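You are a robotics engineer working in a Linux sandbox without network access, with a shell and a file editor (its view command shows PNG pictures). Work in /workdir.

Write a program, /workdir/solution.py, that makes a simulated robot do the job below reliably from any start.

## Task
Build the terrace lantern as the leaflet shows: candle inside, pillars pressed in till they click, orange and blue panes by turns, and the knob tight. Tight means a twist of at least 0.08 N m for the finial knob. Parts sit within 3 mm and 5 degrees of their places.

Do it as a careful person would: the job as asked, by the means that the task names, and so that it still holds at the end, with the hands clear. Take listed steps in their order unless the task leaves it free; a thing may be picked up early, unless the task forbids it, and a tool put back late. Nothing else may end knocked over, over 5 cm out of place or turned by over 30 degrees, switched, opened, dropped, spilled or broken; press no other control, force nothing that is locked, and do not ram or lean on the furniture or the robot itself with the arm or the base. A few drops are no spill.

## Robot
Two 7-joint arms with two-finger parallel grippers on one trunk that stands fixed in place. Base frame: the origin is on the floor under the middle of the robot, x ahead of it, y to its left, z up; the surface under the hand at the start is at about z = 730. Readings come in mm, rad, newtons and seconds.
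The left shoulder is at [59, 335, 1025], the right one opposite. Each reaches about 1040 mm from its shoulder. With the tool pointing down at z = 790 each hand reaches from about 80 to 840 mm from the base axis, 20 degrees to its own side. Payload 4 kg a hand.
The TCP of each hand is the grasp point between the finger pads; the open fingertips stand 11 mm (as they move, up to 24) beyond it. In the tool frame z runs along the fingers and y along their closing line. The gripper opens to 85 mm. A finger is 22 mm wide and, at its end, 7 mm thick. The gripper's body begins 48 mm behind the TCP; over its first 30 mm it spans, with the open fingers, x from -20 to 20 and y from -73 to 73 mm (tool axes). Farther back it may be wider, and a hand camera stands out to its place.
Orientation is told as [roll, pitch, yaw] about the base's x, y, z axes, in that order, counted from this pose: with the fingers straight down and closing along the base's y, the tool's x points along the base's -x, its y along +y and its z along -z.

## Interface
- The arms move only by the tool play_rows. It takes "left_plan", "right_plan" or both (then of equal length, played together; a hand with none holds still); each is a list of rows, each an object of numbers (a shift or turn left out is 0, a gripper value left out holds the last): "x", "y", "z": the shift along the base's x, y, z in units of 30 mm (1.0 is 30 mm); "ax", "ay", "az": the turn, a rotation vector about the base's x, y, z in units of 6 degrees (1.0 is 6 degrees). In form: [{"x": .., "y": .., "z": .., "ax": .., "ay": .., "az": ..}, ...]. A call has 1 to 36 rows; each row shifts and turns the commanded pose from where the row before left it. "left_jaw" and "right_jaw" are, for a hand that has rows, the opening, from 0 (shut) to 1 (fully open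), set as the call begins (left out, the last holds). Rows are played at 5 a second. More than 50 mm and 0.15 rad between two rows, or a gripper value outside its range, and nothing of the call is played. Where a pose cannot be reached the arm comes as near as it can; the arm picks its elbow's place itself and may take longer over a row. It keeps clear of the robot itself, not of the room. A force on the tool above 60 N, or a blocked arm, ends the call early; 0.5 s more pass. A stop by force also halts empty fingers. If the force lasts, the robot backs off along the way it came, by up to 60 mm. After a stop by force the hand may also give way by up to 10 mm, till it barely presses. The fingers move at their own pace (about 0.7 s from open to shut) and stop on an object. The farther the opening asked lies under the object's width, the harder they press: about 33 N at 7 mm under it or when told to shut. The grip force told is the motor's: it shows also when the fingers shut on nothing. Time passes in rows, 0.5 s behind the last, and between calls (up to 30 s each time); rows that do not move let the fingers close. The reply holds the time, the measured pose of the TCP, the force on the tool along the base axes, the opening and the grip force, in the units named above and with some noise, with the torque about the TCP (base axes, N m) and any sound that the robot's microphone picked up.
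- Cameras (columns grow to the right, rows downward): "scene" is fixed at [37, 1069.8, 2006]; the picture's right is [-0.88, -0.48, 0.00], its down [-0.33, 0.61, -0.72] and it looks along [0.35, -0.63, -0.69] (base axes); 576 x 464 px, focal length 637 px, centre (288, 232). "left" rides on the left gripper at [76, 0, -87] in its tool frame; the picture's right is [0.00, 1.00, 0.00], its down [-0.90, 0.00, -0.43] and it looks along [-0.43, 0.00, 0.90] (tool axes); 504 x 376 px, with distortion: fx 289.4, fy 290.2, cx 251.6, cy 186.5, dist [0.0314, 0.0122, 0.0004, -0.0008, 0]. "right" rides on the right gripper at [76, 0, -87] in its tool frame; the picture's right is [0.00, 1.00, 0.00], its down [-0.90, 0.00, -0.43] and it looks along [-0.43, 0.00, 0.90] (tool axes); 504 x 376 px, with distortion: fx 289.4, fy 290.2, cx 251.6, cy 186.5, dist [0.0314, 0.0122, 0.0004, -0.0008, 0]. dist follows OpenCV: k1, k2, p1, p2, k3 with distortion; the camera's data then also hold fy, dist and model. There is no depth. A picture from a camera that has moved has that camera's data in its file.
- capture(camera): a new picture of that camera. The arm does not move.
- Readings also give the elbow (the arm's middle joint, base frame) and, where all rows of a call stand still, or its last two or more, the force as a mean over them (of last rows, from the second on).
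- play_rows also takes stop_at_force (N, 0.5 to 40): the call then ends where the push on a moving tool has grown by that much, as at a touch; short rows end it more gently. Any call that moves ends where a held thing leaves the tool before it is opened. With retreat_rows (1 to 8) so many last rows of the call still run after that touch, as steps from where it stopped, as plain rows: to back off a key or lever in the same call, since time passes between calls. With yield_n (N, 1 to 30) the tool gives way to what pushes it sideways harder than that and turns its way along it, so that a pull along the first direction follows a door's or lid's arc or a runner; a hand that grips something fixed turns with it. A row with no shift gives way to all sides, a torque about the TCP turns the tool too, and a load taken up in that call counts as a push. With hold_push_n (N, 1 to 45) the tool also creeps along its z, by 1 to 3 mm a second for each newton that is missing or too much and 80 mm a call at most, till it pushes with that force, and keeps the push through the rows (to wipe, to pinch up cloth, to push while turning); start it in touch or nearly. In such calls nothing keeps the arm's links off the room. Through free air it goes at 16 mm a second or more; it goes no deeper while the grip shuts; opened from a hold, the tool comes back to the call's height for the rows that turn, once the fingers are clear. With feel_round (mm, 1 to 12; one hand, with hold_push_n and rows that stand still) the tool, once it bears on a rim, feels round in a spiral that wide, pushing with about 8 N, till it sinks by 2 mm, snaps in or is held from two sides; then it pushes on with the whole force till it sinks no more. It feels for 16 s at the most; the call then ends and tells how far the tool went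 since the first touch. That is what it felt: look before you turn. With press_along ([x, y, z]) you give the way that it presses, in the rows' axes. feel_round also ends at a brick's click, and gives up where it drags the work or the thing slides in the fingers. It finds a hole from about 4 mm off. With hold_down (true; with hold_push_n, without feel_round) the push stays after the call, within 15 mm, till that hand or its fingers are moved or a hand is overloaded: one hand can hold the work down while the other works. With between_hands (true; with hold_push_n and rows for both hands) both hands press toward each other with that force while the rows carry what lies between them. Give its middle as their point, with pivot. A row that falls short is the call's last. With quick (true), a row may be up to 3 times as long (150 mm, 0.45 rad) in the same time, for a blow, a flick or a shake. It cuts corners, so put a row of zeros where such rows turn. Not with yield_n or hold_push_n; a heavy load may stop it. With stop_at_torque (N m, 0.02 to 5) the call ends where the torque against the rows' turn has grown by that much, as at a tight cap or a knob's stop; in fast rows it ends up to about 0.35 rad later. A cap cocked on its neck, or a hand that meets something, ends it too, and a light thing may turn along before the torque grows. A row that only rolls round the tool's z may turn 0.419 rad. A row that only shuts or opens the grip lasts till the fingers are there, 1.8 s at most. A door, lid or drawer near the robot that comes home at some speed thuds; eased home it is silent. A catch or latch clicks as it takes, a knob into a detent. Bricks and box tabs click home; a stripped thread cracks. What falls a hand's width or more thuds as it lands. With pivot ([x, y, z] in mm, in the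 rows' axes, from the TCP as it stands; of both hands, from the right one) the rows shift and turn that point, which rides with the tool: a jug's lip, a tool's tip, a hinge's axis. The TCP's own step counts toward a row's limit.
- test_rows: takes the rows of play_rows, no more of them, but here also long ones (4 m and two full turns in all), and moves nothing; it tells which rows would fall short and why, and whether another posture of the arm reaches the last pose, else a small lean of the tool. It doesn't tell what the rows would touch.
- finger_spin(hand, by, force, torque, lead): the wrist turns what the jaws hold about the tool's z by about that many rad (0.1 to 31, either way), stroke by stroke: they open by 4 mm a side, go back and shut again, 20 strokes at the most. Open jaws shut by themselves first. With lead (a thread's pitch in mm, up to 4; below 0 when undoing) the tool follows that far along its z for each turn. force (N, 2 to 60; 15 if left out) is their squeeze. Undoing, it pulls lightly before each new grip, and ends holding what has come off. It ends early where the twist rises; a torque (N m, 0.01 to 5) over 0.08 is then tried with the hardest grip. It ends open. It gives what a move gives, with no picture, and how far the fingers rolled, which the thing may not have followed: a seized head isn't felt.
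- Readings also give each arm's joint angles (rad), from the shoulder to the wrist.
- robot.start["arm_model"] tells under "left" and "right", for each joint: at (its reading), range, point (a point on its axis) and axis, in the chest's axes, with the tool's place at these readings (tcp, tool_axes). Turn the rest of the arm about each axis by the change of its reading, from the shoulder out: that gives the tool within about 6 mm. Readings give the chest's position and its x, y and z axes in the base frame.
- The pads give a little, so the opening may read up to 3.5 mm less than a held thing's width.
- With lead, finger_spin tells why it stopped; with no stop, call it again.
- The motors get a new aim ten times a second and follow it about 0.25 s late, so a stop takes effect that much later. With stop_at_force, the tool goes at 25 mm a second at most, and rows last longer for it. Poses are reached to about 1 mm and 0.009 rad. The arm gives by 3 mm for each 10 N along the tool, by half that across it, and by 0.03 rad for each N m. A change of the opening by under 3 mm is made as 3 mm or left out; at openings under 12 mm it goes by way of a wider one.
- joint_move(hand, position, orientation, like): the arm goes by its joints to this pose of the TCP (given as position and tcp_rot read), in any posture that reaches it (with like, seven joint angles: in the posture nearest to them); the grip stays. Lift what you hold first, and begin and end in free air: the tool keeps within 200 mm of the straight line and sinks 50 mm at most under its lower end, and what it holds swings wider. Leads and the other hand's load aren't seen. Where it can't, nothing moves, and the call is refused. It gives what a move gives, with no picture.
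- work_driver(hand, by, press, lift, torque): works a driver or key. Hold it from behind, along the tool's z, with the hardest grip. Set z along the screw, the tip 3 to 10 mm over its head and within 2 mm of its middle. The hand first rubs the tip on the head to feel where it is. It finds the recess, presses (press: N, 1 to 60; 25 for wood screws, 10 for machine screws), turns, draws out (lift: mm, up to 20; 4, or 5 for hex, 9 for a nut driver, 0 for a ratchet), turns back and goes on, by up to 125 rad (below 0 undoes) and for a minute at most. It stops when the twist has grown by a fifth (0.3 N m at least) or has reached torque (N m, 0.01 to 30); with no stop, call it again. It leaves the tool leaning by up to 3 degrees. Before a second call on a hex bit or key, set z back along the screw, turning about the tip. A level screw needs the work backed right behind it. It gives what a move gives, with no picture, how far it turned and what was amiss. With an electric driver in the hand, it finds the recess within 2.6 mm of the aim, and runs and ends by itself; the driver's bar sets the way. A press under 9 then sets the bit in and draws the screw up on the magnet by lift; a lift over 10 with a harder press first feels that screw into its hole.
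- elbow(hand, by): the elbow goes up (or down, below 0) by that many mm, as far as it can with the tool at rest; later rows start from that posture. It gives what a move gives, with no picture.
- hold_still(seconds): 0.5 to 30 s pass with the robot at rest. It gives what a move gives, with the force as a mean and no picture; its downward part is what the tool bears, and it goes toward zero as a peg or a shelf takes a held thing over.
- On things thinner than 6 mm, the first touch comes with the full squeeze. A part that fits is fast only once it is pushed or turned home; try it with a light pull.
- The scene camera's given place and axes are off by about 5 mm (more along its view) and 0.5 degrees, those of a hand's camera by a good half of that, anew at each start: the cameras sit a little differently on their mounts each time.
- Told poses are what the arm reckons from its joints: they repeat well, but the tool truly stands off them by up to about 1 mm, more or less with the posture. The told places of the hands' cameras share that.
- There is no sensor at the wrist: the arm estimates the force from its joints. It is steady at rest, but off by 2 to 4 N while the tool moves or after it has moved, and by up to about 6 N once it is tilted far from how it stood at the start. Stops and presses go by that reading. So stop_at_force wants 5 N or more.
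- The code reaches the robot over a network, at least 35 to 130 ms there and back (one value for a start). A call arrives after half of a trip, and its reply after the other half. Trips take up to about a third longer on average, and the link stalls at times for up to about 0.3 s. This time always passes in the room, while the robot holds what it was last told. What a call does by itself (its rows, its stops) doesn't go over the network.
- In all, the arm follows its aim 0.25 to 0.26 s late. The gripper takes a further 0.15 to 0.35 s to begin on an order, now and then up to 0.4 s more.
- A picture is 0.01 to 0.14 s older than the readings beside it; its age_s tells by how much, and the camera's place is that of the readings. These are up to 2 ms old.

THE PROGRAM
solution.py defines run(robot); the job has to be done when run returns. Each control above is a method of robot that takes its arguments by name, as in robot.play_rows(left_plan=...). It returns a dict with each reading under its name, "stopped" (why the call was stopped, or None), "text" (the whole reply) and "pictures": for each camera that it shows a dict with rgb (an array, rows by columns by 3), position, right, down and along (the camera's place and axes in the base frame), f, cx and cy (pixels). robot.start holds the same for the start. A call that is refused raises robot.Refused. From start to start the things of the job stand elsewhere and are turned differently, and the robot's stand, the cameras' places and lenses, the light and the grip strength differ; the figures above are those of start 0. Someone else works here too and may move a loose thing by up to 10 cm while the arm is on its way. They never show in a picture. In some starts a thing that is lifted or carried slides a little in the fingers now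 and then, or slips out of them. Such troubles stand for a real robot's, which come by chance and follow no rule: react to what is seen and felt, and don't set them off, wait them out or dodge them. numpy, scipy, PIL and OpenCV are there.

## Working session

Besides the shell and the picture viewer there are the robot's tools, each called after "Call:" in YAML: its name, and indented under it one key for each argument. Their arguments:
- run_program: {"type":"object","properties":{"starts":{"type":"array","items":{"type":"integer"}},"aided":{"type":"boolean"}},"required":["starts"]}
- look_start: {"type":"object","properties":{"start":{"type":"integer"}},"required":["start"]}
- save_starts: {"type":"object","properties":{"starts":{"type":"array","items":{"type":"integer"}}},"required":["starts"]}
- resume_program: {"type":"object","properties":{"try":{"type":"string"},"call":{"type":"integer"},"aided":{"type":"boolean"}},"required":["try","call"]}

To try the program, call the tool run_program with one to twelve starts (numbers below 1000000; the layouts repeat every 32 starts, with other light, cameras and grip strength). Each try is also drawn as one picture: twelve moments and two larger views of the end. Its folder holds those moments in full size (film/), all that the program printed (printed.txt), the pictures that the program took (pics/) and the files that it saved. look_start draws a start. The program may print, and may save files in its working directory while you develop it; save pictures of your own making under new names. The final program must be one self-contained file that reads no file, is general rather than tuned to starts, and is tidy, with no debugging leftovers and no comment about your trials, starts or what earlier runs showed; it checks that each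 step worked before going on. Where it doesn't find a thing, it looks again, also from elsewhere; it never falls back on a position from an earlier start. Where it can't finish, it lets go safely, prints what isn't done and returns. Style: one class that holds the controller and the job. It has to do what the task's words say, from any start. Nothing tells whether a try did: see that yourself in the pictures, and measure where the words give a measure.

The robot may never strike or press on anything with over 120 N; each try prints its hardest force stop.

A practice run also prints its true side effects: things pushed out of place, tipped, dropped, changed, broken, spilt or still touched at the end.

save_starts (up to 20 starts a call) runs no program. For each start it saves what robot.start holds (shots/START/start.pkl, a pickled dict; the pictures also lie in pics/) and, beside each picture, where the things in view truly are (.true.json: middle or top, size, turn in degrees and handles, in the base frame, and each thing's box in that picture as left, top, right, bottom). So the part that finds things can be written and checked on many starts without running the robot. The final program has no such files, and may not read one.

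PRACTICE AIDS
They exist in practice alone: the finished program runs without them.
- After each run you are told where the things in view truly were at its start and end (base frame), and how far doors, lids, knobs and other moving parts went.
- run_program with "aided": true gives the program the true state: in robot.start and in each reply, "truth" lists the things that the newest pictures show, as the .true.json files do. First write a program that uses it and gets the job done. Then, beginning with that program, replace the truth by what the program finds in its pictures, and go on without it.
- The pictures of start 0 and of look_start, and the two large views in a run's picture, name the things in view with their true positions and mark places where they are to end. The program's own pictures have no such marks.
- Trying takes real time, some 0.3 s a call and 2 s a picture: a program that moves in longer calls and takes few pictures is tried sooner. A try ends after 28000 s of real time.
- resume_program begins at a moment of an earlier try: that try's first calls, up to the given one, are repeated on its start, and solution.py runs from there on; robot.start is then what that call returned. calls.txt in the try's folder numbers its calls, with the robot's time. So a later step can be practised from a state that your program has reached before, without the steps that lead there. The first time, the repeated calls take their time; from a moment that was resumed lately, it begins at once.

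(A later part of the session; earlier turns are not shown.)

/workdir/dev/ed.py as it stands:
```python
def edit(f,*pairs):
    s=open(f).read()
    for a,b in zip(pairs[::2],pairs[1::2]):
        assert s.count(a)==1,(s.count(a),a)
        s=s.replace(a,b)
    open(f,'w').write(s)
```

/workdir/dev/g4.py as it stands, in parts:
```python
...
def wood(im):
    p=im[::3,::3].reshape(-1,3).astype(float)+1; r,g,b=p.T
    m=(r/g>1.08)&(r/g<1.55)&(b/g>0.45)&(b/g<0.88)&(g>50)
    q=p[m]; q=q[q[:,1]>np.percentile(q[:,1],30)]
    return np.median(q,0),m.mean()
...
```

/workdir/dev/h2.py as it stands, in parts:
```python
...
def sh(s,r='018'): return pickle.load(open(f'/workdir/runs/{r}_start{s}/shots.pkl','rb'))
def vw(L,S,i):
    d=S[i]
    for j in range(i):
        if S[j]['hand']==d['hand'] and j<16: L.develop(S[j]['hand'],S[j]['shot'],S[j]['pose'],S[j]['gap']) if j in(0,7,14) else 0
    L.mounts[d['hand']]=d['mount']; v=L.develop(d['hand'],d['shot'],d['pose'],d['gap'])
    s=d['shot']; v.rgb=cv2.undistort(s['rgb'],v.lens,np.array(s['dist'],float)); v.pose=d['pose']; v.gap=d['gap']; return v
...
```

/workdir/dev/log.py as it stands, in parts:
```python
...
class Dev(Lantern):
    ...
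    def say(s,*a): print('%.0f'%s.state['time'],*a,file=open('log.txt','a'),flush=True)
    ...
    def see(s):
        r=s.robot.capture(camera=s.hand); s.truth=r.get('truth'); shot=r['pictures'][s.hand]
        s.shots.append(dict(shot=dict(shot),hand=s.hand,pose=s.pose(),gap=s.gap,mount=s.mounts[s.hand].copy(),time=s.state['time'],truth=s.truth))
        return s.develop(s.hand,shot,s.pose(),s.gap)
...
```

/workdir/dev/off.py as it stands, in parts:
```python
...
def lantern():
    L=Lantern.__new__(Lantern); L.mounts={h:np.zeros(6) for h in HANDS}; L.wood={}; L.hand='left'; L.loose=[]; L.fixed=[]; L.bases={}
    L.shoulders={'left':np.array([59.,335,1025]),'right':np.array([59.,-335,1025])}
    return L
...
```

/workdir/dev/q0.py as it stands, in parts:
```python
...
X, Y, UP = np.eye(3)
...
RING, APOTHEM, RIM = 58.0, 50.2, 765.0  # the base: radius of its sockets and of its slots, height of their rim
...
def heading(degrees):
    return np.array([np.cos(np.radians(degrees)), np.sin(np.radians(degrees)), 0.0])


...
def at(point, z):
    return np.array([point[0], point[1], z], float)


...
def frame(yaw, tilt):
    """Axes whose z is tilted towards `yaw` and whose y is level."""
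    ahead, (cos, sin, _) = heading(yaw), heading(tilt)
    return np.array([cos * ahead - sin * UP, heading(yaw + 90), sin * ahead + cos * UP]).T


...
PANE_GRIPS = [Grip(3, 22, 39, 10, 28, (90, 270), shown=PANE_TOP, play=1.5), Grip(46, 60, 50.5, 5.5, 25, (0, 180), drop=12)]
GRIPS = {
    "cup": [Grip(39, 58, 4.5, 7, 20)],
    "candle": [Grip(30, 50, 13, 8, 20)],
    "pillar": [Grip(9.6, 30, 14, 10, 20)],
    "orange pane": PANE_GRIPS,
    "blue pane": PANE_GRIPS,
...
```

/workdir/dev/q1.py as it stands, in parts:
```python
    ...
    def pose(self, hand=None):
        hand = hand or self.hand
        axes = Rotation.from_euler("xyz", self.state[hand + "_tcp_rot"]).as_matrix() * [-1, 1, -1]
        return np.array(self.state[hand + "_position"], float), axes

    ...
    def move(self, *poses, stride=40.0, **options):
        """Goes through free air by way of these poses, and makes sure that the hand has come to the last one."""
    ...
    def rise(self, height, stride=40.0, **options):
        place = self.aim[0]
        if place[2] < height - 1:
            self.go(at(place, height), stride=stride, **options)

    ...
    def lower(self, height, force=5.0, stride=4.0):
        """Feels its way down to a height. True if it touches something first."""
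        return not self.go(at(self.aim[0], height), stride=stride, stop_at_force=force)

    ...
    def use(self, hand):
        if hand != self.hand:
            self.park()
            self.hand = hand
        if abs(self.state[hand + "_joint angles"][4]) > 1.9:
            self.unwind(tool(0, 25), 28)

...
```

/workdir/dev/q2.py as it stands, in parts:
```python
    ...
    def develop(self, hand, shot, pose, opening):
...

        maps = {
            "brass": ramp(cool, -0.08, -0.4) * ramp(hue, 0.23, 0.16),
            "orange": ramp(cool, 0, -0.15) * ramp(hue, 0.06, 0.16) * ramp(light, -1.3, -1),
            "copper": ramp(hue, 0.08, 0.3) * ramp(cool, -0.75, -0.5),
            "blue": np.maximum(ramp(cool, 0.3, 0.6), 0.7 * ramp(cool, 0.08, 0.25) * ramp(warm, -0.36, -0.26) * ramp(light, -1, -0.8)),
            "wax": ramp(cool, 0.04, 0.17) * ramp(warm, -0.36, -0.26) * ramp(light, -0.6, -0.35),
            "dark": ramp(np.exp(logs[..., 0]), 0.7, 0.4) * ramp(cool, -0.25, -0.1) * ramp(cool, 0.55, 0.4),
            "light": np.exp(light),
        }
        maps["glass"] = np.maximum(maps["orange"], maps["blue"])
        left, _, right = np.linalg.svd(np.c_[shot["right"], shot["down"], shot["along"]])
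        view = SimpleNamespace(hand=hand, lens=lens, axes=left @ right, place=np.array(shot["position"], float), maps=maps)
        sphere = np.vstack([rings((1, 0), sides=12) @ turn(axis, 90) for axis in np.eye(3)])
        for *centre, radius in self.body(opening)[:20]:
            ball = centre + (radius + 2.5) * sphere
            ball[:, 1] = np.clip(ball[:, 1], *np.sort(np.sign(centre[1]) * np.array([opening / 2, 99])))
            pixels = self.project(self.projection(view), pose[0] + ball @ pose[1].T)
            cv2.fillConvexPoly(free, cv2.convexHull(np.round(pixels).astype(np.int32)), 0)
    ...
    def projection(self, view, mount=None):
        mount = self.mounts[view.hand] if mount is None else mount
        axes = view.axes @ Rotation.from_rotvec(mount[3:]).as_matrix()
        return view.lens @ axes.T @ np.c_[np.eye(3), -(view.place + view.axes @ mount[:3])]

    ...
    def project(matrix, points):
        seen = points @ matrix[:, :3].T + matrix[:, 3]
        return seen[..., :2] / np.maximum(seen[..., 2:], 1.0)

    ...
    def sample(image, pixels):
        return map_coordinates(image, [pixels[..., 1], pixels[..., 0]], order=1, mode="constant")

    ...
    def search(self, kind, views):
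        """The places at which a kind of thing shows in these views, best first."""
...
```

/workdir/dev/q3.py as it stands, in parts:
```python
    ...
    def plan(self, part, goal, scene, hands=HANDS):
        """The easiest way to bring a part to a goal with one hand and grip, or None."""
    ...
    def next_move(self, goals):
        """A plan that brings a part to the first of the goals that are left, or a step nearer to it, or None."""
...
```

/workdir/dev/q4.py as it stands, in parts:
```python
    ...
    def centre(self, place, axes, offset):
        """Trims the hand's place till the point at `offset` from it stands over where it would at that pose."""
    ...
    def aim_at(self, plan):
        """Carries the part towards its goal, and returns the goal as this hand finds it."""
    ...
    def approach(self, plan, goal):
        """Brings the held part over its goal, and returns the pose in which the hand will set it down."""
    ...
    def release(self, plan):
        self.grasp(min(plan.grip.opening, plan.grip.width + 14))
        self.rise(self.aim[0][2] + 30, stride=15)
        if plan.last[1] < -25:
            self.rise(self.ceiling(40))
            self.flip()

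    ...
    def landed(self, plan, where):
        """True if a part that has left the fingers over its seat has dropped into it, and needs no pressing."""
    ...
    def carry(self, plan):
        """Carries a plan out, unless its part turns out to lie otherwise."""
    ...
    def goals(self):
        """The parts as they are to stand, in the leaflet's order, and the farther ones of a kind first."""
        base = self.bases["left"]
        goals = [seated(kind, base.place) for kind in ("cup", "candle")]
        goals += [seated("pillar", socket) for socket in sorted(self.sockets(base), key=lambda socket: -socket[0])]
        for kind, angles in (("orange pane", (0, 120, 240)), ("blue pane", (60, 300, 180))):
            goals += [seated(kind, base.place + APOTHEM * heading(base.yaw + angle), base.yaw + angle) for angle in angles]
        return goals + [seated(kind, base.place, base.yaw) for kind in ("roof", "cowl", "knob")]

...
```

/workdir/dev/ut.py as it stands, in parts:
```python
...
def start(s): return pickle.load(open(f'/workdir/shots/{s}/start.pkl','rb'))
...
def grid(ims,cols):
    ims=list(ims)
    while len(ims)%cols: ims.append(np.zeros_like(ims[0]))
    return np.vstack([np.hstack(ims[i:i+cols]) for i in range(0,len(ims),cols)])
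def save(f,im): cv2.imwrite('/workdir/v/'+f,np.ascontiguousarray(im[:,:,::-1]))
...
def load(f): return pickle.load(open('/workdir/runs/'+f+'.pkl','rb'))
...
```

```bash
cd /workdir/dev && sed -n 188,236p ../runs/031_start257/calls.txt | tr '\n' ';' ; echo; cat > i1.py <<'E'
from h2 import *
ims=[]
for s,i,r in ((257,25,'031'),(262,27,'031'),(258,32,'031'),(218,19,'030')):
    L=lantern(); S=sh(s,r); v=vw(L,S,i)
    im=cv2.resize(v.rgb,None,fx=1,fy=1); ims.append(im); print(v.pose[0],v.gap)
save('a.png',np.vstack([np.hstack(ims[:2]),np.hstack(ims[2:])]))
E
python3 i1.py
```

```text
188 320.7 s play_rows;189 322.6 s play_rows;190 322.7 s capture;191 323.8 s play_rows;192 325.2 s play_rows;193 327.1 s play_rows;194 328.6 s play_rows;195 330.0 s play_rows;196 331.4 s play_rows;197 332.8 s play_rows;198 334.2 s play_rows;199 335.5 s play_rows;200 336.9 s play_rows;201 338.2 s play_rows;202 339.7 s play_rows;203 341.0 s play_rows;204 342.4 s play_rows;205 343.7 s play_rows;206 345.1 s play_rows;207 346.4 s play_rows;208 348.1 s play_rows;209 349.4 s play_rows;210 350.8 s play_rows;211 352.1 s play_rows;212 353.6 s play_rows;213 354.9 s play_rows;214 356.3 s play_rows;215 357.7 s play_rows;216 359.2 s play_rows;217 360.6 s play_rows;218 362.1 s play_rows;219 363.4 s play_rows;220 364.9 s play_rows;221 366.2 s play_rows;222 367.6 s play_rows;223 369.0 s play_rows;224 370.6 s play_rows;225 372.2 s play_rows;226 373.4 s play_rows;227 374.4 s play_rows;228 376.0 s play_rows;229 377.0 s play_rows;230 377.2 s capture;231 378.6 s play_rows;232 380.6 s play_rows;233 382.1 s play_rows;234 383.1 s play_rows;235 383.2 s capture;236 386.1 s play_rows;
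[741.8 -11.4 909.5] 45.6
[742.1 -10.6 909.7] 45.6
[742.8 -11.7 910.3] 45.5
[792.   -8.6 909.5] 45.5
```

View /workdir/v/a.png

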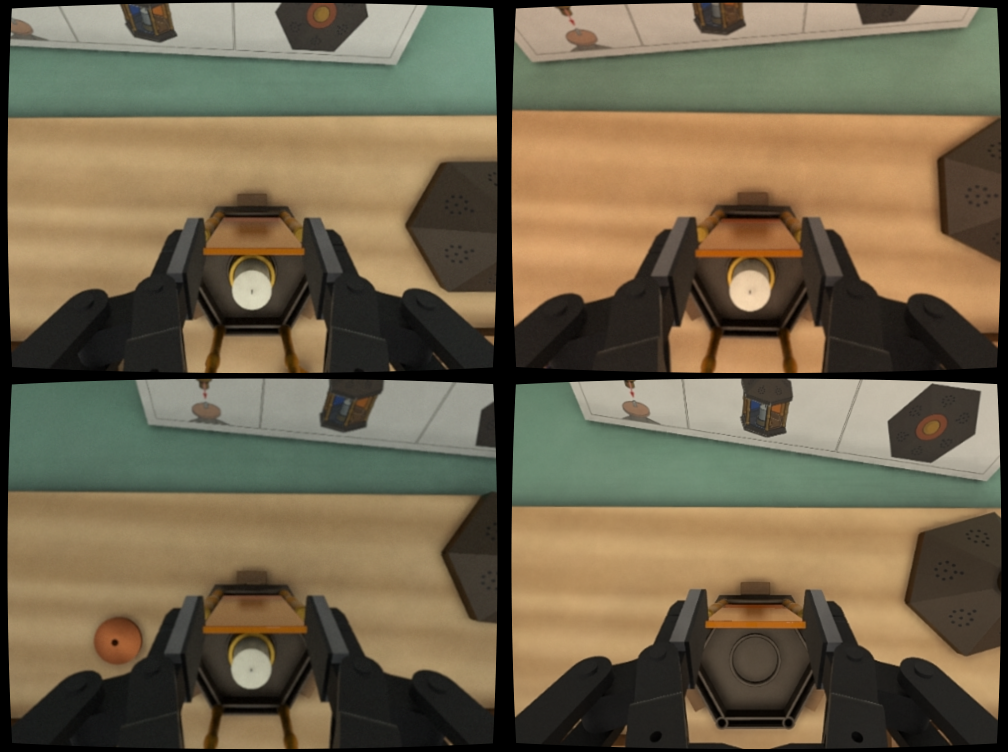

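```bash
cd /workdir/dev && cat mkd.sh; python3 - <<'E'
import pickle,glob
for f in sorted(glob.glob('/workdir/runs/02[0-5]_*/shots.pkl'))[:30]:
    S=pickle.load(open(f,'rb'))
    T=[s for s in S if s.get('truth')]
    if T:
        t=T[len(T)//2]['truth']; print(f,type(t), list(t) if isinstance(t,dict) else len(t))
        L=t.get('things') if isinstance(t,dict) else t
        print({x['name'] for s in T for x in (s['truth'].get('things') if isinstance(t,dict) else s['truth'])})
        for x in L[:4]: print(x)
        break
E
```

```text
#!/bin/bash
cd /workdir/dev; cat q0.py q1.py q2.py q3.py q4.py log.py > ../solution.py; [ -n "$1" ] && sed -i 's/INHAND=False/INHAND=True/' ../solution.py; python -m py_compile ../solution.py
/workdir/runs/020_start1/shots.pkl <class 'list'> 16
{'blue glass pane', 'orange glass pane', 'copper cowl', 'candle cup', 'candle', 'lantern pillar', 'lantern roof'}
{'name': 'candle cup', 'centre': [694.0, -11.0, 760.0], 'size': [40.0, 40.0, 22.0], 'yaw': -75.0, 'tilt': 0, 'foot_top_z': [749.0, 771.0]}
{'name': 'candle', 'centre': [694.0, -11.0, 778.0], 'size': [30.0, 30.0, 50.0], 'yaw': -106.0, 'tilt': 0, 'foot_top_z': [753.0, 803.0]}
{'name': 'orange glass pane', 'centre': [670.0, 33.0, 801.0], 'size': [46.0, 3.0, 104.0], 'yaw': 30.0, 'tilt': 0, 'foot_top_z': [749.0, 853.0]}
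{'name': 'blue glass pane', 'centre': [589.0, 204.0, 797.0], 'size': [46.0, 3.0, 104.0], 'yaw': 0.0, 'tilt': 0, 'foot_top_z': [745.0, 849.0]}
```

```bash
cd /workdir/dev && grep -h "^[0-9]* base" ../runs/031_start{257,262,258,263,264,265}/log.txt ../runs/030_start218/log.txt; cat > i1.py <<'E'
from h2 import *
import re
ims=[]
for s,i,r in ((257,25,'031'),(262,27,'031'),(258,32,'031'),(218,19,'030'),(263,37,'031'),(264,26,'031')):
    L=lantern(); S=sh(s,r); v=vw(L,S,i)
    for l in open(f'/workdir/runs/{r}_start{s}/log.txt'):
        m=re.match(r'\d+ base (\w+) \[(.*?)\] (\S+)',l)
        if m and m[1]==v.hand: b=np.array(m[2].split(),float); by=float(m[3])
    k=7; im=cv2.resize(v.rgb,None,fx=k,fy=k,interpolation=cv2.INTER_CUBIC); im=(255*(im/255.)**0.6).astype(np.uint8); M=L.projection(v)
    for dx,c in ((0,(0,255,0)),(-5,(255,0,255)),(5,(255,0,255))):
        for y in (-23,-10,10,23):
            u=(L.project(M,at(b+(APOTHEM+dx)*heading(by)+y*heading(by+90),RIM))+0.5)*k; cv2.circle(im,(int(u[0]),int(u[1])),2,c,-1)
    u=((L.project(M,at(b+APOTHEM*heading(by),RIM))+0.5)*k).astype(int)
    ims.append(im[u[1]-110:u[1]+330,u[0]-340:u[0]+340]); print(v.hand,v.pose[0]-at(b+APOTHEM*heading(by),RIM),v.place-at(b+APOTHEM*heading(by),RIM))
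save('a.png',np.vstack([np.hstack(ims[:2]),np.hstack(ims[2:4]),np.hstack(ims[4:])]))
E
python3 i1.py
```

```text
26 base left [693.7 -10.3 755. ] -0.22 [-2.1  3.4 -2.9]
49 base right [694.6 -10.5 755. ] -0.15 [-0.6 -0.2 -0.6]
26 base left [692.7  -9.1 755. ] 0.21 [-1.6 -3.4 -1.9]
48 base right [693.4 -10.5 755. ] 0.01 [2.2 1.4 6.2]
25 base left [694.4 -11.2 755. ] 0.22 [ 3.4 -0.7  5.4]
47 base right [695.4 -11.3 755. ] -0.52 [-2.3 -1.   2.6]
26 base left [743.   41.1 755. ] 0.12 [-1.1  0.4 -2.2]
48 base right [743.9  40.8 755. ] -0.27 [0.5 0.4 5.5]
26 base left [742.8  89.2 755. ] 0.02 [-1.7  0.9  0.8]
49 base right [744.   89.1 755. ] -0.02 [-0.6  0.3 12.5]
25 base left [743.7  40.3 755. ] -0.16 [-0.1 -0.5  1.7]
48 base right [745.1  39.6 755. ] -0.56 [-1.4  0.9  5. ]
26 base left [743.5 -10.8 755. ] -0.04 [-0.8  0.8  2.5]
48 base right [744.8  -8.9 755. ] -0.05 [ 0.2  1.3 -1.8]
right [ -2.99982797  -0.76857686 144.5       ] [ 28.90017203  -0.76857686 256.1       ]
right [-1.49999924e+00 -1.08761553e-01  1.44700000e+02] [ 30.30000076   0.39123845 256.2       ]
right [-2.79793256e+00  5.55944934e-02  1.45300000e+02] [ 3.01020674e+01 -4.44055066e-02  2.56700000e+02]
right [ -2.99998089   0.34380776 144.5       ] [ 20.30001911   0.74380776 258.4       ]
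left [ -3.3998899    0.79486144 144.8       ] [ 19.5001101    1.59486144 257.4       ]
left [ -2.09999694   0.28247689 144.2       ] [ 3.00000031e+01 -2.17523105e-01  2.54900000e+02]
```

View /workdir/v/a.png

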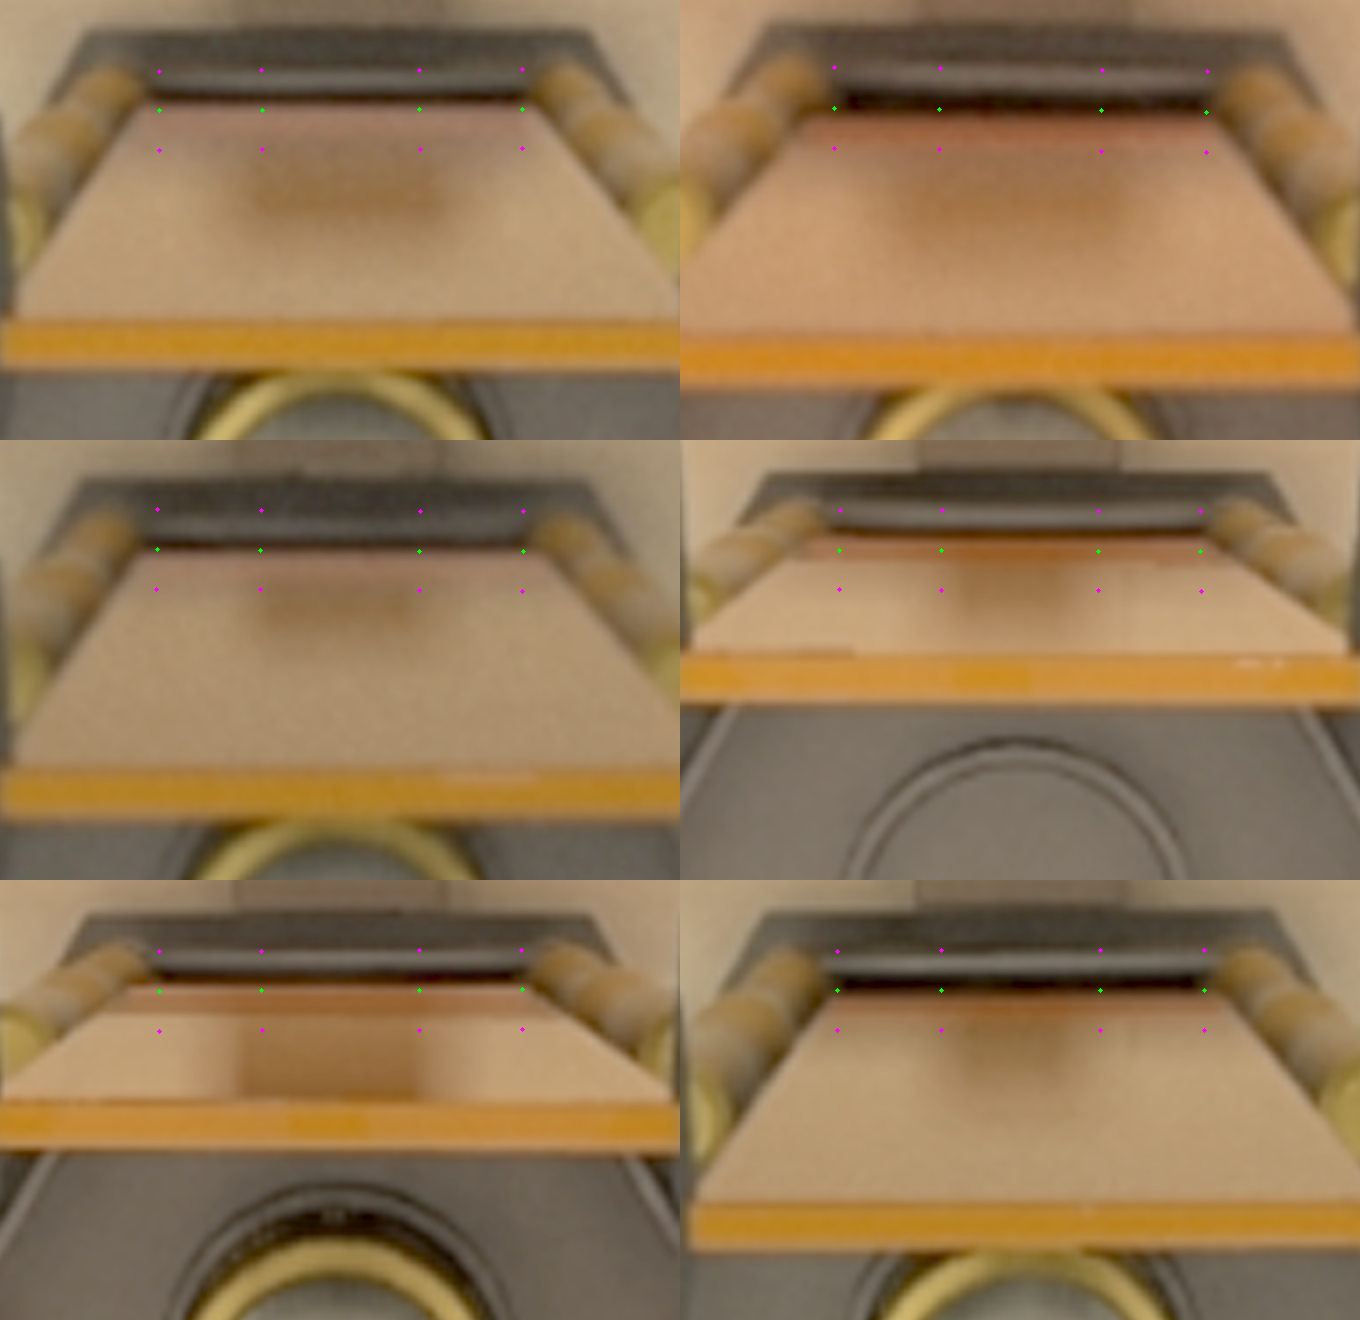

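```bash
cd /workdir/dev && cat off.py | head -30; cat > i2.py <<'E'
from h2 import *
import re,glob
import matplotlib; matplotlib.use('Agg'); import matplotlib.pyplot as plt
cases=[]
for f in sorted(glob.glob('/workdir/runs/03[01]_start*/log.txt')):
    for l in open(f):
        m=re.search(r'#(\d+) FOOT(\[.*?\])',l)
        if m: cases.append((f[14:17],int(re.search(r'start(\d+)',f)[1]),int(m[1]),m[2]))
fig,ax=plt.subplots(4,3,figsize=(15,11)); ax=ax.ravel()
for a,(r,s,i,t) in zip(ax,cases):
    L=lantern(); S=sh(s,r); v=vw(L,S,i)
    for l in open(f'/workdir/runs/{r}_start{s}/log.txt'):
        m=re.match(r'\d+ base (\w+) \[(.*?)\] (\S+)',l)
        if m and m[1]==v.hand: b=np.array(m[2].split(),float); by=float(m[3])
    o=np.arange(-14,14,0.2); P=at(b+APOTHEM*heading(by),RIM)+o[:,None,None]*heading(by)+np.linspace(-17,17,18)[:,None]*heading(by+90)
    px=L.project(L.projection(v),P)
    for c,col in enumerate('rgb'): a.plot(o,L.sample(cv2.GaussianBlur(v.rgb[...,c].astype(np.float32),(0,0),.6),px).mean(1)/L.wood[v.hand][c],col)
    a.set_title(f'{s} {v.hand} {t}'); a.grid()
plt.tight_layout(); plt.savefig('/workdir/v/a.png',dpi=75)
E
python3 i2.py
```

```text
from dat import *
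import time
ns={}
exec(''.join(open('/workdir/dev/'+f).read() for f in ('q0.py','q1.py','q2.py','q3.py','q4.py') if glob.glob('/workdir/dev/'+f)),ns)
globals().update({k:v for k,v in ns.items() if not k.startswith('__')})
def lantern():
    L=Lantern.__new__(Lantern); L.mounts={h:np.zeros(6) for h in HANDS}; L.wood={}; L.hand='left'; L.loose=[]; L.fixed=[]; L.bases={}
    L.shoulders={'left':np.array([59.,335,1025]),'right':np.array([59.,-335,1025])}
    return L
def views(L,d,names=None):
    V={}
    for n,p in d['pics'].items():
        if names and n not in names: continue
        v=L.develop(p['hand'],p,(np.array(p['read'][p['hand']+'_position']),Rot.from_euler('xyz',p['read'][p['hand']+'_tcp_rot']).as_matrix()@R0),p['read'][p['hand']+'_finger_gap']); v.rgb=cv2.undistort(p['rgb'],v.lens,np.array(p['dist'],float)); v.name=n; V[n]=v
    return V
def draw(L,v,parts,sc=1,crop=None,img=None):
    im=v.rgb.copy() if img is None else cv2.cvtColor((255*np.clip(v.maps[img],0,1)).astype(np.uint8),cv2.COLOR_GRAY2RGB)
    im[v.free<0.5]=(im[v.free<0.5]*0.6+np.array([0,0,60])).astype(np.uint8)
    M=L.projection(v); o=np.zeros(2)
    if crop:
        c=L.project(M,parts[0].place); o=np.round(c-crop).astype(int); im=cv2.getRectSubPix(im,(2*crop+1,2*crop+1),tuple(map(float,o+crop)))
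    im=cv2.resize(im,None,fx=sc,fy=sc,interpolation=cv2.INTER_CUBIC)
    for p in parts:
        pts,_=L.outline(M,[placed(p,q) for q in p.pieces],2.5)
        for u in ((L.project(M,pts)-o+0.5)*sc-0.5): cv2.circle(im,tuple(np.round(u).astype(int)),0 if sc<2 else 1,(0,255,0),-1)
    return np.ascontiguousarray(im[::-1,::-1])

def calib(s,d):
    L=lantern(); L.bases={}
    for h in HANDS:Traceback (most recent call last):
  File "/workdir/dev/i2.py", line 3, in <module>
    import matplotlib; matplotlib.use('Agg'); import matplotlib.pyplot as plt
    ^^^^^^^^^^^^^^^^^
ModuleNotFoundError: No module named 'matplotlib'
```

View /workdir/v/a.png

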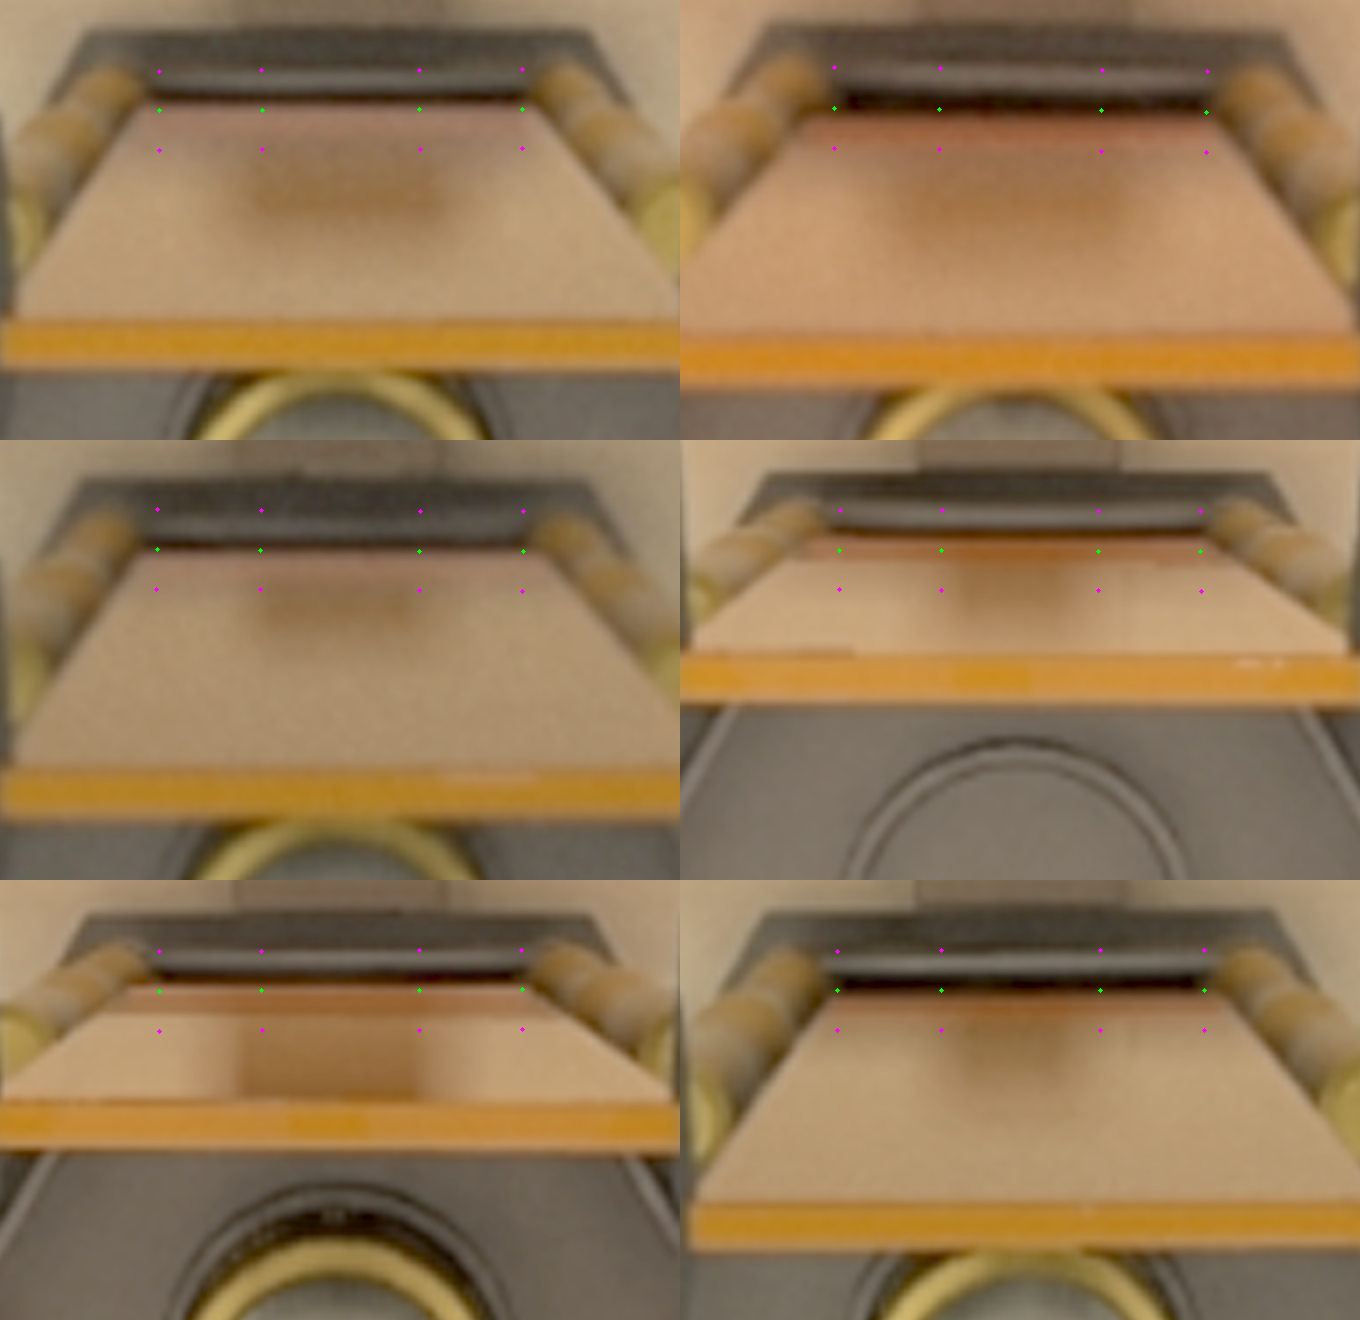

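```bash
cd /workdir/dev && cat > i2.py <<'E'
from h2 import *
import re,glob
cases=[]
for f in sorted(glob.glob('/workdir/runs/03[01]_start*/log.txt')):
    for l in open(f):
        m=re.search(r'#(\d+) FOOT(\[.*?\])',l)
        if m: cases.append((f[14:17],int(re.search(r'start(\d+)',f)[1]),int(m[1]),m[2]))
print(' '*12,' '.join('%3d'%x for x in range(-8,11)))
for (r,s,i,t) in cases:
    L=lantern(); S=sh(s,r); v=vw(L,S,i)
    for l in open(f'/workdir/runs/{r}_start{s}/log.txt'):
        m=re.match(r'\d+ base (\w+) \[(.*?)\] (\S+)',l)
        if m and m[1]==v.hand: b=np.array(m[2].split(),float); by=float(m[3])
    o=np.arange(-8,10.1,1); P=at(b+APOTHEM*heading(by),RIM)+o[:,None,None]*heading(by)+np.linspace(-17,17,18)[:,None]*heading(by+90)
    px=L.project(L.projection(v),P)
    for c,col in enumerate('rg'): print(s,v.hand[0],col,'    ',' '.join('%3d'%x for x in 100*L.sample(cv2.GaussianBlur(v.rgb[...,c].astype(np.float32),(0,0),.6),px).mean(1)/L.wood[v.hand][c]))
E
python3 i2.py
```

```text
              -8  -7  -6  -5  -4  -3  -2  -1   0   1   2   3   4   5   6   7   8   9  10
201 l r       60  58  57  55  54  51  54  53  42  21  13  21  33  32  24  19  18  20  29
201 l g       51  50  49  48  44  37  37  37  29  14   9  21  36  34  26  20  19  19  27
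205 l r       59  57  55  53  52  52  53  51  40  23  17  24  33  32  25  21  20  22  31
205 l g       46  44  42  39  36  33  31  30  24  13  13  24  34  33  25  20  19  21  29
218 r r       77  74  71  69  66  64  63  60  56  46  28  26  33  32  23  16  14  16  24
218 r g       66  63  60  57  54  51  46  39  35  28  17  22  34  33  23  15  13  14  22
223 l r       66  64  62  61  60  56  48  31  14   6   7  18  31  32  23  18  17  17  19
223 l g       55  53  50  47  41  36  31  19   8   4   6  19  33  33  23  17  17  17  18
257 r r       60  59  58  58  59  61  63  60  46  25  18  25  31  26  20  18  18  19  25
257 r g       48  48  48  48  47  49  50  47  35  18  14  25  32  26  19  18  18  19  24
257 l r       64  63  63  64  65  67  73  84  90  90  91  91  90  88  89  90  91  91  91
257 l g       48  47  46  43  39  37  42  52  57  57  57  57  57  56  56  57  57  57  57
258 r r       71  69  68  67  68  70  68  55  34  22  24  27  24  19  17  17  19  27  38
258 r g       58  57  55  54  54  55  53  43  25  17  23  28  25  19  17  16  18  26  36
262 r r       59  58  58  59  59  56  46  30  15   9  14  25  32  29  22  20  20  21  26
262 r g       46  45  44  42  40  35  28  17   6   5  12  24  32  29  21  18  19  20  23
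262 l r       65  65  65  66  68  69  71  78  85  89  90  90  89  88  88  89  90  90  90
262 l g       47  46  45  45  44  41  40  46  53  55  56  56  56  55  55  56  56  56  56
263 l r       65  66  67  67  66  62  60  59  52  27  16  23  32  27  20  18  19  21  29
263 l g       51  52  53  54  51  44  39  39  37  16  10  23  34  27  19  18  19  20  27
264 l r       70  67  64  62  62  59  52  37  18   8  15  32  35  24  17  16  16  17  24
264 l g       58  55  52  49  45  40  33  23   9   4  15  34  36  23  16  15  16  16  22
265 l r       63  61  59  58  58  59  59  56  48  30  20  27  34  31  23  16  15  19  29
265 l g       52  51  50  49  49  47  43  38  33  19  14  27  37  34  23  16  14  17  27
```

```bash
cd /workdir/dev && python3 - <<'E'
from ed import edit
edit('q2.py','''            "light": np.exp(light),
''','''            "light": np.exp(light),
            "bright": rgb.max(axis=2),
''')
E
cat > x7.py <<'E'

GRIPS['orange pane']=PANE_GRIPS[1:]
class X7(Dev):
    def stray(s,plan,goal):
        view,(place,axes),yaw=s.see(),s.pose(),plan.last[0]
        offsets=np.arange(-12,12,0.2)
        strip=offsets[:,None,None]*heading(yaw)+np.linspace(-17,17,18)[:,None]*heading(yaw+90)
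        grip=place+axes@plan.held; M=s.projection(view)
        def prof(p,m='bright'): return gaussian_filter1d(s.sample(view.maps[m],s.project(M,p+strip)).mean(1),3,order=1)
        foot=offsets[np.argmin(prof(at(goal.place,max(grip[2]-plan.grip.height-52,RIM))))]-1.5
        top=offsets[np.argmin(np.where(abs(offsets)<6,-prof(grip+1.5*UP,'light'),0))]
        l=gaussian_filter1d(s.sample(view.maps['light'],s.project(M,at(goal.place,RIM)+strip)).mean(1),2)
        band=offsets[np.argmax(l*(offsets>2.4)*(offsets<6.5))]
        return foot,top,band
    def put(s,plan):
        if not plan.grip.drop: return super().put(plan)
        goal=s.aim_at(plan); place,axes=s.approach(plan,goal); F=frame(plan.last[0],0)
        s.say('over %.1f top %.1f band %.1f'%s.stray(plan,goal),(s.pose()[0]-place).round(1))
        x=0; bottom=place[2]+plan.grip.drop
        for ax,al in [(0,0),(0,1),(0,-1),(0,2),(0,-2),(0,3),(0,-3),(1,0),(-1,0),(2,0),(-2,0),(3,0),(-3,0),(4,0),(-4,0),(0,0)]:
            def goto(x):
                p=place+F@[x,al,goal.rim+5]; s.move((p,axes),stride=8); s.centre(p,axes,np.zeros(3))
            s.rise(place[2]+goal.rim+5,stride=5); goto(x); e,t,b=s.stray(plan,goal); x=(s.pose()[0]-place)@F[:,0]-e; goto(x+ax); o=(s.pose()[0]-place)@F
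            s.lower(bottom-6,stride=1.5); d=(s.pose()[0]-place)@F; e2,t2,_=s.stray(plan,goal)
            s.say('try',ax,al,'swing %.1f top %.1f band %.1f'%(-x,t,b),'set %.1f %.1f'%(o[0]-x,o[1]),'-> h %.1f foot %.1f top %.1f F%.0f'%(d[2],e2,t2,s.state[s.hand+'_force'][2]),'#%d'%(len(s.shots)-1))
        s.release(plan); s.say('LANDED',s.landed(plan,place))
    def build(s,goals):
        for g in goals[2:4]+goals[8:9]:
            for k in range(3):
                p=s.next_move([g,goals[-1]]); s.carry(p)
                if any(g is q for q in s.fixed): break
from scipy.ndimage import gaussian_filter1d
def run(robot):
    X7(robot).run()
E
cat q0.py q1.py q2.py q3.py q4.py log.py x7.py > ../solution.py; python -m py_compile ../solution.py
```

```text
(no output)
```

Call:
run_program:
  starts: [257,262,218,264]

```text
start 257: the program ran to its end; ended at 307 s after 239 calls; force stops 0; side effects: none; picture: runs/032_start257/film.png
truly, at the start (base frame, mm): candle cup middle [699.0, 190.0, 756.0], turned -90.0 degrees; candle middle [699.0, 265.0, 770.0], turned -90.0 degrees; orange glass pane middle [589.0, 280.0, 797.0], turned 0.0 degrees; blue glass pane middle [589.0, 204.0, 797.0], turned 0.0 degrees; orange glass pane middle [589.0, 242.0, 797.0], turned 0.0 degrees; blue glass pane middle [589.0, 166.0, 797.0], turned 0.0 degrees; orange glass pane middle [589.0, 128.0, 797.0], turned 0.0 degrees; blue glass pane middle [589.0, 90.0, 797.0], turned 0.0 degrees; lantern roof middle [734.0, -225.0, 786.0], turned -90.0 degrees; copper cowl middle [521.0, -99.0, 749.0], turned 0.0 degrees; lantern pillar middle [564.0, -145.0, 799.0], turned -90.0 degrees; lantern pillar middle [564.0, -205.0, 799.0], turned -90.0 degrees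; lantern pillar middle [564.0, -265.0, 799.0], turned -90.0 degrees; lantern pillar middle [624.0, -145.0, 799.0], turned -90.0 degrees; lantern pillar middle [624.0, -205.0, 799.0], turned -90.0 degrees; lantern pillar middle [624.0, -265.0, 799.0], turned -90.0 degrees
truly, at the end (base frame, mm): candle cup middle [699.0, 190.0, 756.0], turned -90.0 degrees; candle middle [699.0, 265.0, 770.0], turned -90.0 degrees; orange glass pane middle [589.0, 280.0, 797.0], turned 0.0 degrees; blue glass pane middle [589.0, 204.0, 797.0], turned 0.0 degrees; orange glass pane middle [589.0, 242.0, 797.0], turned 0.0 degrees; blue glass pane middle [589.0, 166.0, 797.0], turned 0.0 degrees; orange glass pane middle [744.0, -11.0, 801.0], turned -90.0 degrees; blue glass pane middle [589.0, 90.0, 797.0], turned 0.0 degrees; lantern roof middle [734.0, -225.0, 786.0], turned -90.0 degrees; copper cowl middle [521.0, -99.0, 749.0], turned 0.0 degrees; lantern pillar middle [564.0, -145.0, 799.0], turned -90.0 degrees; lantern pillar middle [564.0, -205.0, 799.0], turned -90.0 degrees; lantern pillar middle [564.0, -265.0, 799.0], turned -90.0 degrees; lantern pillar middle [745.0, 18.0, 804.0], turned -75.0 degrees; lantern pillar middle [745.0, -40.0, 804.0], turned -90.0 degrees; lantern pillar middle [624.0, -265.0, 799.0], turned -90.0 degrees

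start 262: the program ran to its end; ended at 294 s after 234 calls; force stops 0; side effects: none; picture: runs/032_start262/film.png
truly, at the start (base frame, mm): candle cup middle [521.0, 159.0, 756.0], turned -148.0 degrees; candle middle [699.0, 265.0, 770.0], turned -90.0 degrees; orange glass pane middle [589.0, 280.0, 797.0], turned 0.0 degrees; blue glass pane middle [589.0, 204.0, 797.0], turned 0.0 degrees; orange glass pane middle [589.0, 242.0, 797.0], turned 0.0 degrees; blue glass pane middle [589.0, 166.0, 797.0], turned 0.0 degrees; orange glass pane middle [589.0, 128.0, 797.0], turned 0.0 degrees; blue glass pane middle [589.0, 90.0, 797.0], turned 0.0 degrees; lantern roof middle [768.0, -244.0, 786.0], turned -176.0 degrees; copper cowl middle [802.0, -57.0, 749.0], turned 25.0 degrees; lantern pillar middle [564.0, -145.0, 799.0], turned -90.0 degrees; lantern pillar middle [564.0, -205.0, 799.0], turned -90.0 degrees; lantern pillar middle [564.0, -265.0, 799.0], turned -90.0 degrees; lantern pillar middle [624.0, -145.0, 799.0], turned -90.0 degrees; lantern pillar middle [624.0, -205.0, 799.0], turned -90.0 degrees; lantern pillar middle [624.0, -265.0, 799.0], turned -90.0 degrees
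truly, at the end (base frame, mm): candle cup middle [521.0, 159.0, 756.0], turned -148.0 degrees; candle middle [699.0, 265.0, 770.0], turned -90.0 degrees; orange glass pane middle [589.0, 280.0, 797.0], turned 0.0 degrees; blue glass pane middle [589.0, 204.0, 797.0], turned 0.0 degrees; orange glass pane middle [589.0, 242.0, 797.0], turned 0.0 degrees; blue glass pane middle [589.0, 166.0, 797.0], turned 0.0 degrees; orange glass pane middle [745.0, -11.0, 801.0], turned -90.0 degrees; blue glass pane middle [589.0, 90.0, 797.0], turned 0.0 degrees; lantern roof middle [768.0, -244.0, 786.0], turned -176.0 degrees; copper cowl middle [802.0, -57.0, 749.0], turned 25.0 degrees; lantern pillar middle [564.0, -145.0, 799.0], turned -90.0 degrees; lantern pillar middle [564.0, -205.0, 799.0], turned -90.0 degrees; lantern pillar middle [564.0, -265.0, 799.0], turned -90.0 degrees; lantern pillar middle [745.0, -40.0, 804.0], turned -90.0 degrees; lantern pillar middle [745.0, 18.0, 804.0], turned -75.0 degrees; lantern pillar middle [624.0, -265.0, 799.0], turned -90.0 degrees

start 218: the program ran to its end; ended at 310 s after 242 calls; force stops 0; side effects: none; picture: runs/032_start218/film.png
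truly, at the start (base frame, mm): candle cup middle [572.0, 199.0, 756.0], turned -152.0 degrees; candle middle [749.0, 265.0, 770.0], turned -90.0 degrees; orange glass pane middle [639.0, 280.0, 797.0], turned 0.0 degrees; blue glass pane middle [639.0, 204.0, 797.0], turned 0.0 degrees; orange glass pane middle [639.0, 242.0, 797.0], turned 0.0 degrees; blue glass pane middle [639.0, 166.0, 797.0], turned 0.0 degrees; orange glass pane middle [639.0, 128.0, 797.0], turned 0.0 degrees; blue glass pane middle [639.0, 90.0, 797.0], turned 0.0 degrees; lantern roof middle [815.0, -220.0, 786.0], turned -14.0 degrees; copper cowl middle [565.0, 107.0, 748.0], turned 61.0 degrees; lantern pillar middle [614.0, -145.0, 799.0], turned -90.0 degrees; lantern pillar middle [614.0, -205.0, 799.0], turned -90.0 degrees; lantern pillar middle [614.0, -265.0, 799.0], turned -90.0 degrees; lantern pillar middle [674.0, -145.0, 799.0], turned -90.0 degrees; lantern pillar middle [674.0, -205.0, 799.0], turned -90.0 degrees; lantern pillar middle [674.0, -265.0, 799.0], turned -90.0 degrees
truly, at the end (base frame, mm): candle cup middle [572.0, 199.0, 756.0], turned -152.0 degrees; candle middle [749.0, 265.0, 770.0], turned -90.0 degrees; orange glass pane middle [639.0, 280.0, 797.0], turned 0.0 degrees; blue glass pane middle [639.0, 204.0, 797.0], turned 0.0 degrees; orange glass pane middle [639.0, 242.0, 797.0], turned 0.0 degrees; blue glass pane middle [639.0, 166.0, 797.0], turned 0.0 degrees; orange glass pane middle [795.0, -11.0, 816.0], turned -90.0 degrees; blue glass pane middle [639.0, 90.0, 797.0], turned 0.0 degrees; lantern roof middle [815.0, -220.0, 786.0], turned -14.0 degrees; copper cowl middle [565.0, 107.0, 747.0], turned 60.0 degrees; lantern pillar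 middle [614.0, -145.0, 799.0], turned -90.0 degrees; lantern pillar middle [614.0, -205.0, 799.0], turned -90.0 degrees; lantern pillar middle [614.0, -265.0, 799.0], turned -90.0 degrees; lantern pillar middle [795.0, -39.0, 804.0], turned -91.0 degrees; lantern pillar middle [674.0, -205.0, 799.0], turned -90.0 degrees; lantern pillar middle [795.0, 19.0, 804.0], turned -87.0 degrees

start 264: the program ran to its end; ended at 312 s after 250 calls; force stops 0; side effects: none; picture: runs/032_start264/film.png
truly, at the start (base frame, mm): candle cup middle [571.0, 251.0, 756.0], turned -35.0 degrees; candle middle [826.0, 395.0, 770.0], turned -69.0 degrees; orange glass pane middle [639.0, 380.0, 797.0], turned 0.0 degrees; blue glass pane middle [639.0, 304.0, 797.0], turned 0.0 degrees; orange glass pane middle [639.0, 342.0, 797.0], turned 0.0 degrees; blue glass pane middle [639.0, 266.0, 797.0], turned 0.0 degrees; orange glass pane middle [639.0, 228.0, 797.0], turned 0.0 degrees; blue glass pane middle [639.0, 190.0, 797.0], turned 0.0 degrees; lantern roof middle [795.0, -127.0, 786.0], turned 2.0 degrees; copper cowl middle [749.0, 215.0, 749.0], turned -90.0 degrees; lantern pillar middle [614.0, -45.0, 799.0], turned -90.0 degrees; lantern pillar middle [614.0, -105.0, 799.0], turned -90.0 degrees; lantern pillar middle [614.0, -165.0, 799.0], turned -90.0 degrees; lantern pillar middle [674.0, -45.0, 799.0], turned -90.0 degrees; lantern pillar middle [674.0, -105.0, 799.0], turned -90.0 degrees; lantern pillar middle [674.0, -165.0, 799.0], turned -90.0 degrees
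truly, at the end (base frame, mm): candle cup middle [571.0, 251.0, 756.0], turned -35.0 degrees; candle middle [826.0, 395.0, 770.0], turned -69.0 degrees; orange glass pane middle [639.0, 380.0, 797.0], turned 0.0 degrees; blue glass pane middle [639.0, 304.0, 797.0], turned 0.0 degrees; orange glass pane middle [639.0, 342.0, 797.0], turned 0.0 degrees; blue glass pane middle [639.0, 266.0, 797.0], turned 0.0 degrees; orange glass pane middle [795.0, 90.0, 801.0], turned 90.0 degrees; blue glass pane middle [639.0, 190.0, 797.0], turned 0.0 degrees; lantern roof middle [795.0, -127.0, 786.0], turned 2.0 degrees; copper cowl middle [749.0, 215.0, 749.0], turned -90.0 degrees; lantern pillar middle [795.0, 60.0, 804.0], turned -75.0 degrees; lantern pillar middle [614.0, -105.0, 799.0], turned -90.0 degrees; lantern pillar middle [614.0, -165.0, 799.0], turned -90.0 degrees; lantern pillar middle [795.0, 118.0, 804.0], turned -72.0 degrees; lantern pillar middle [674.0, -105.0, 799.0], turned -90.0 degrees; lantern pillar middle [674.0, -165.0, 799.0], turned -90.0 degrees
```

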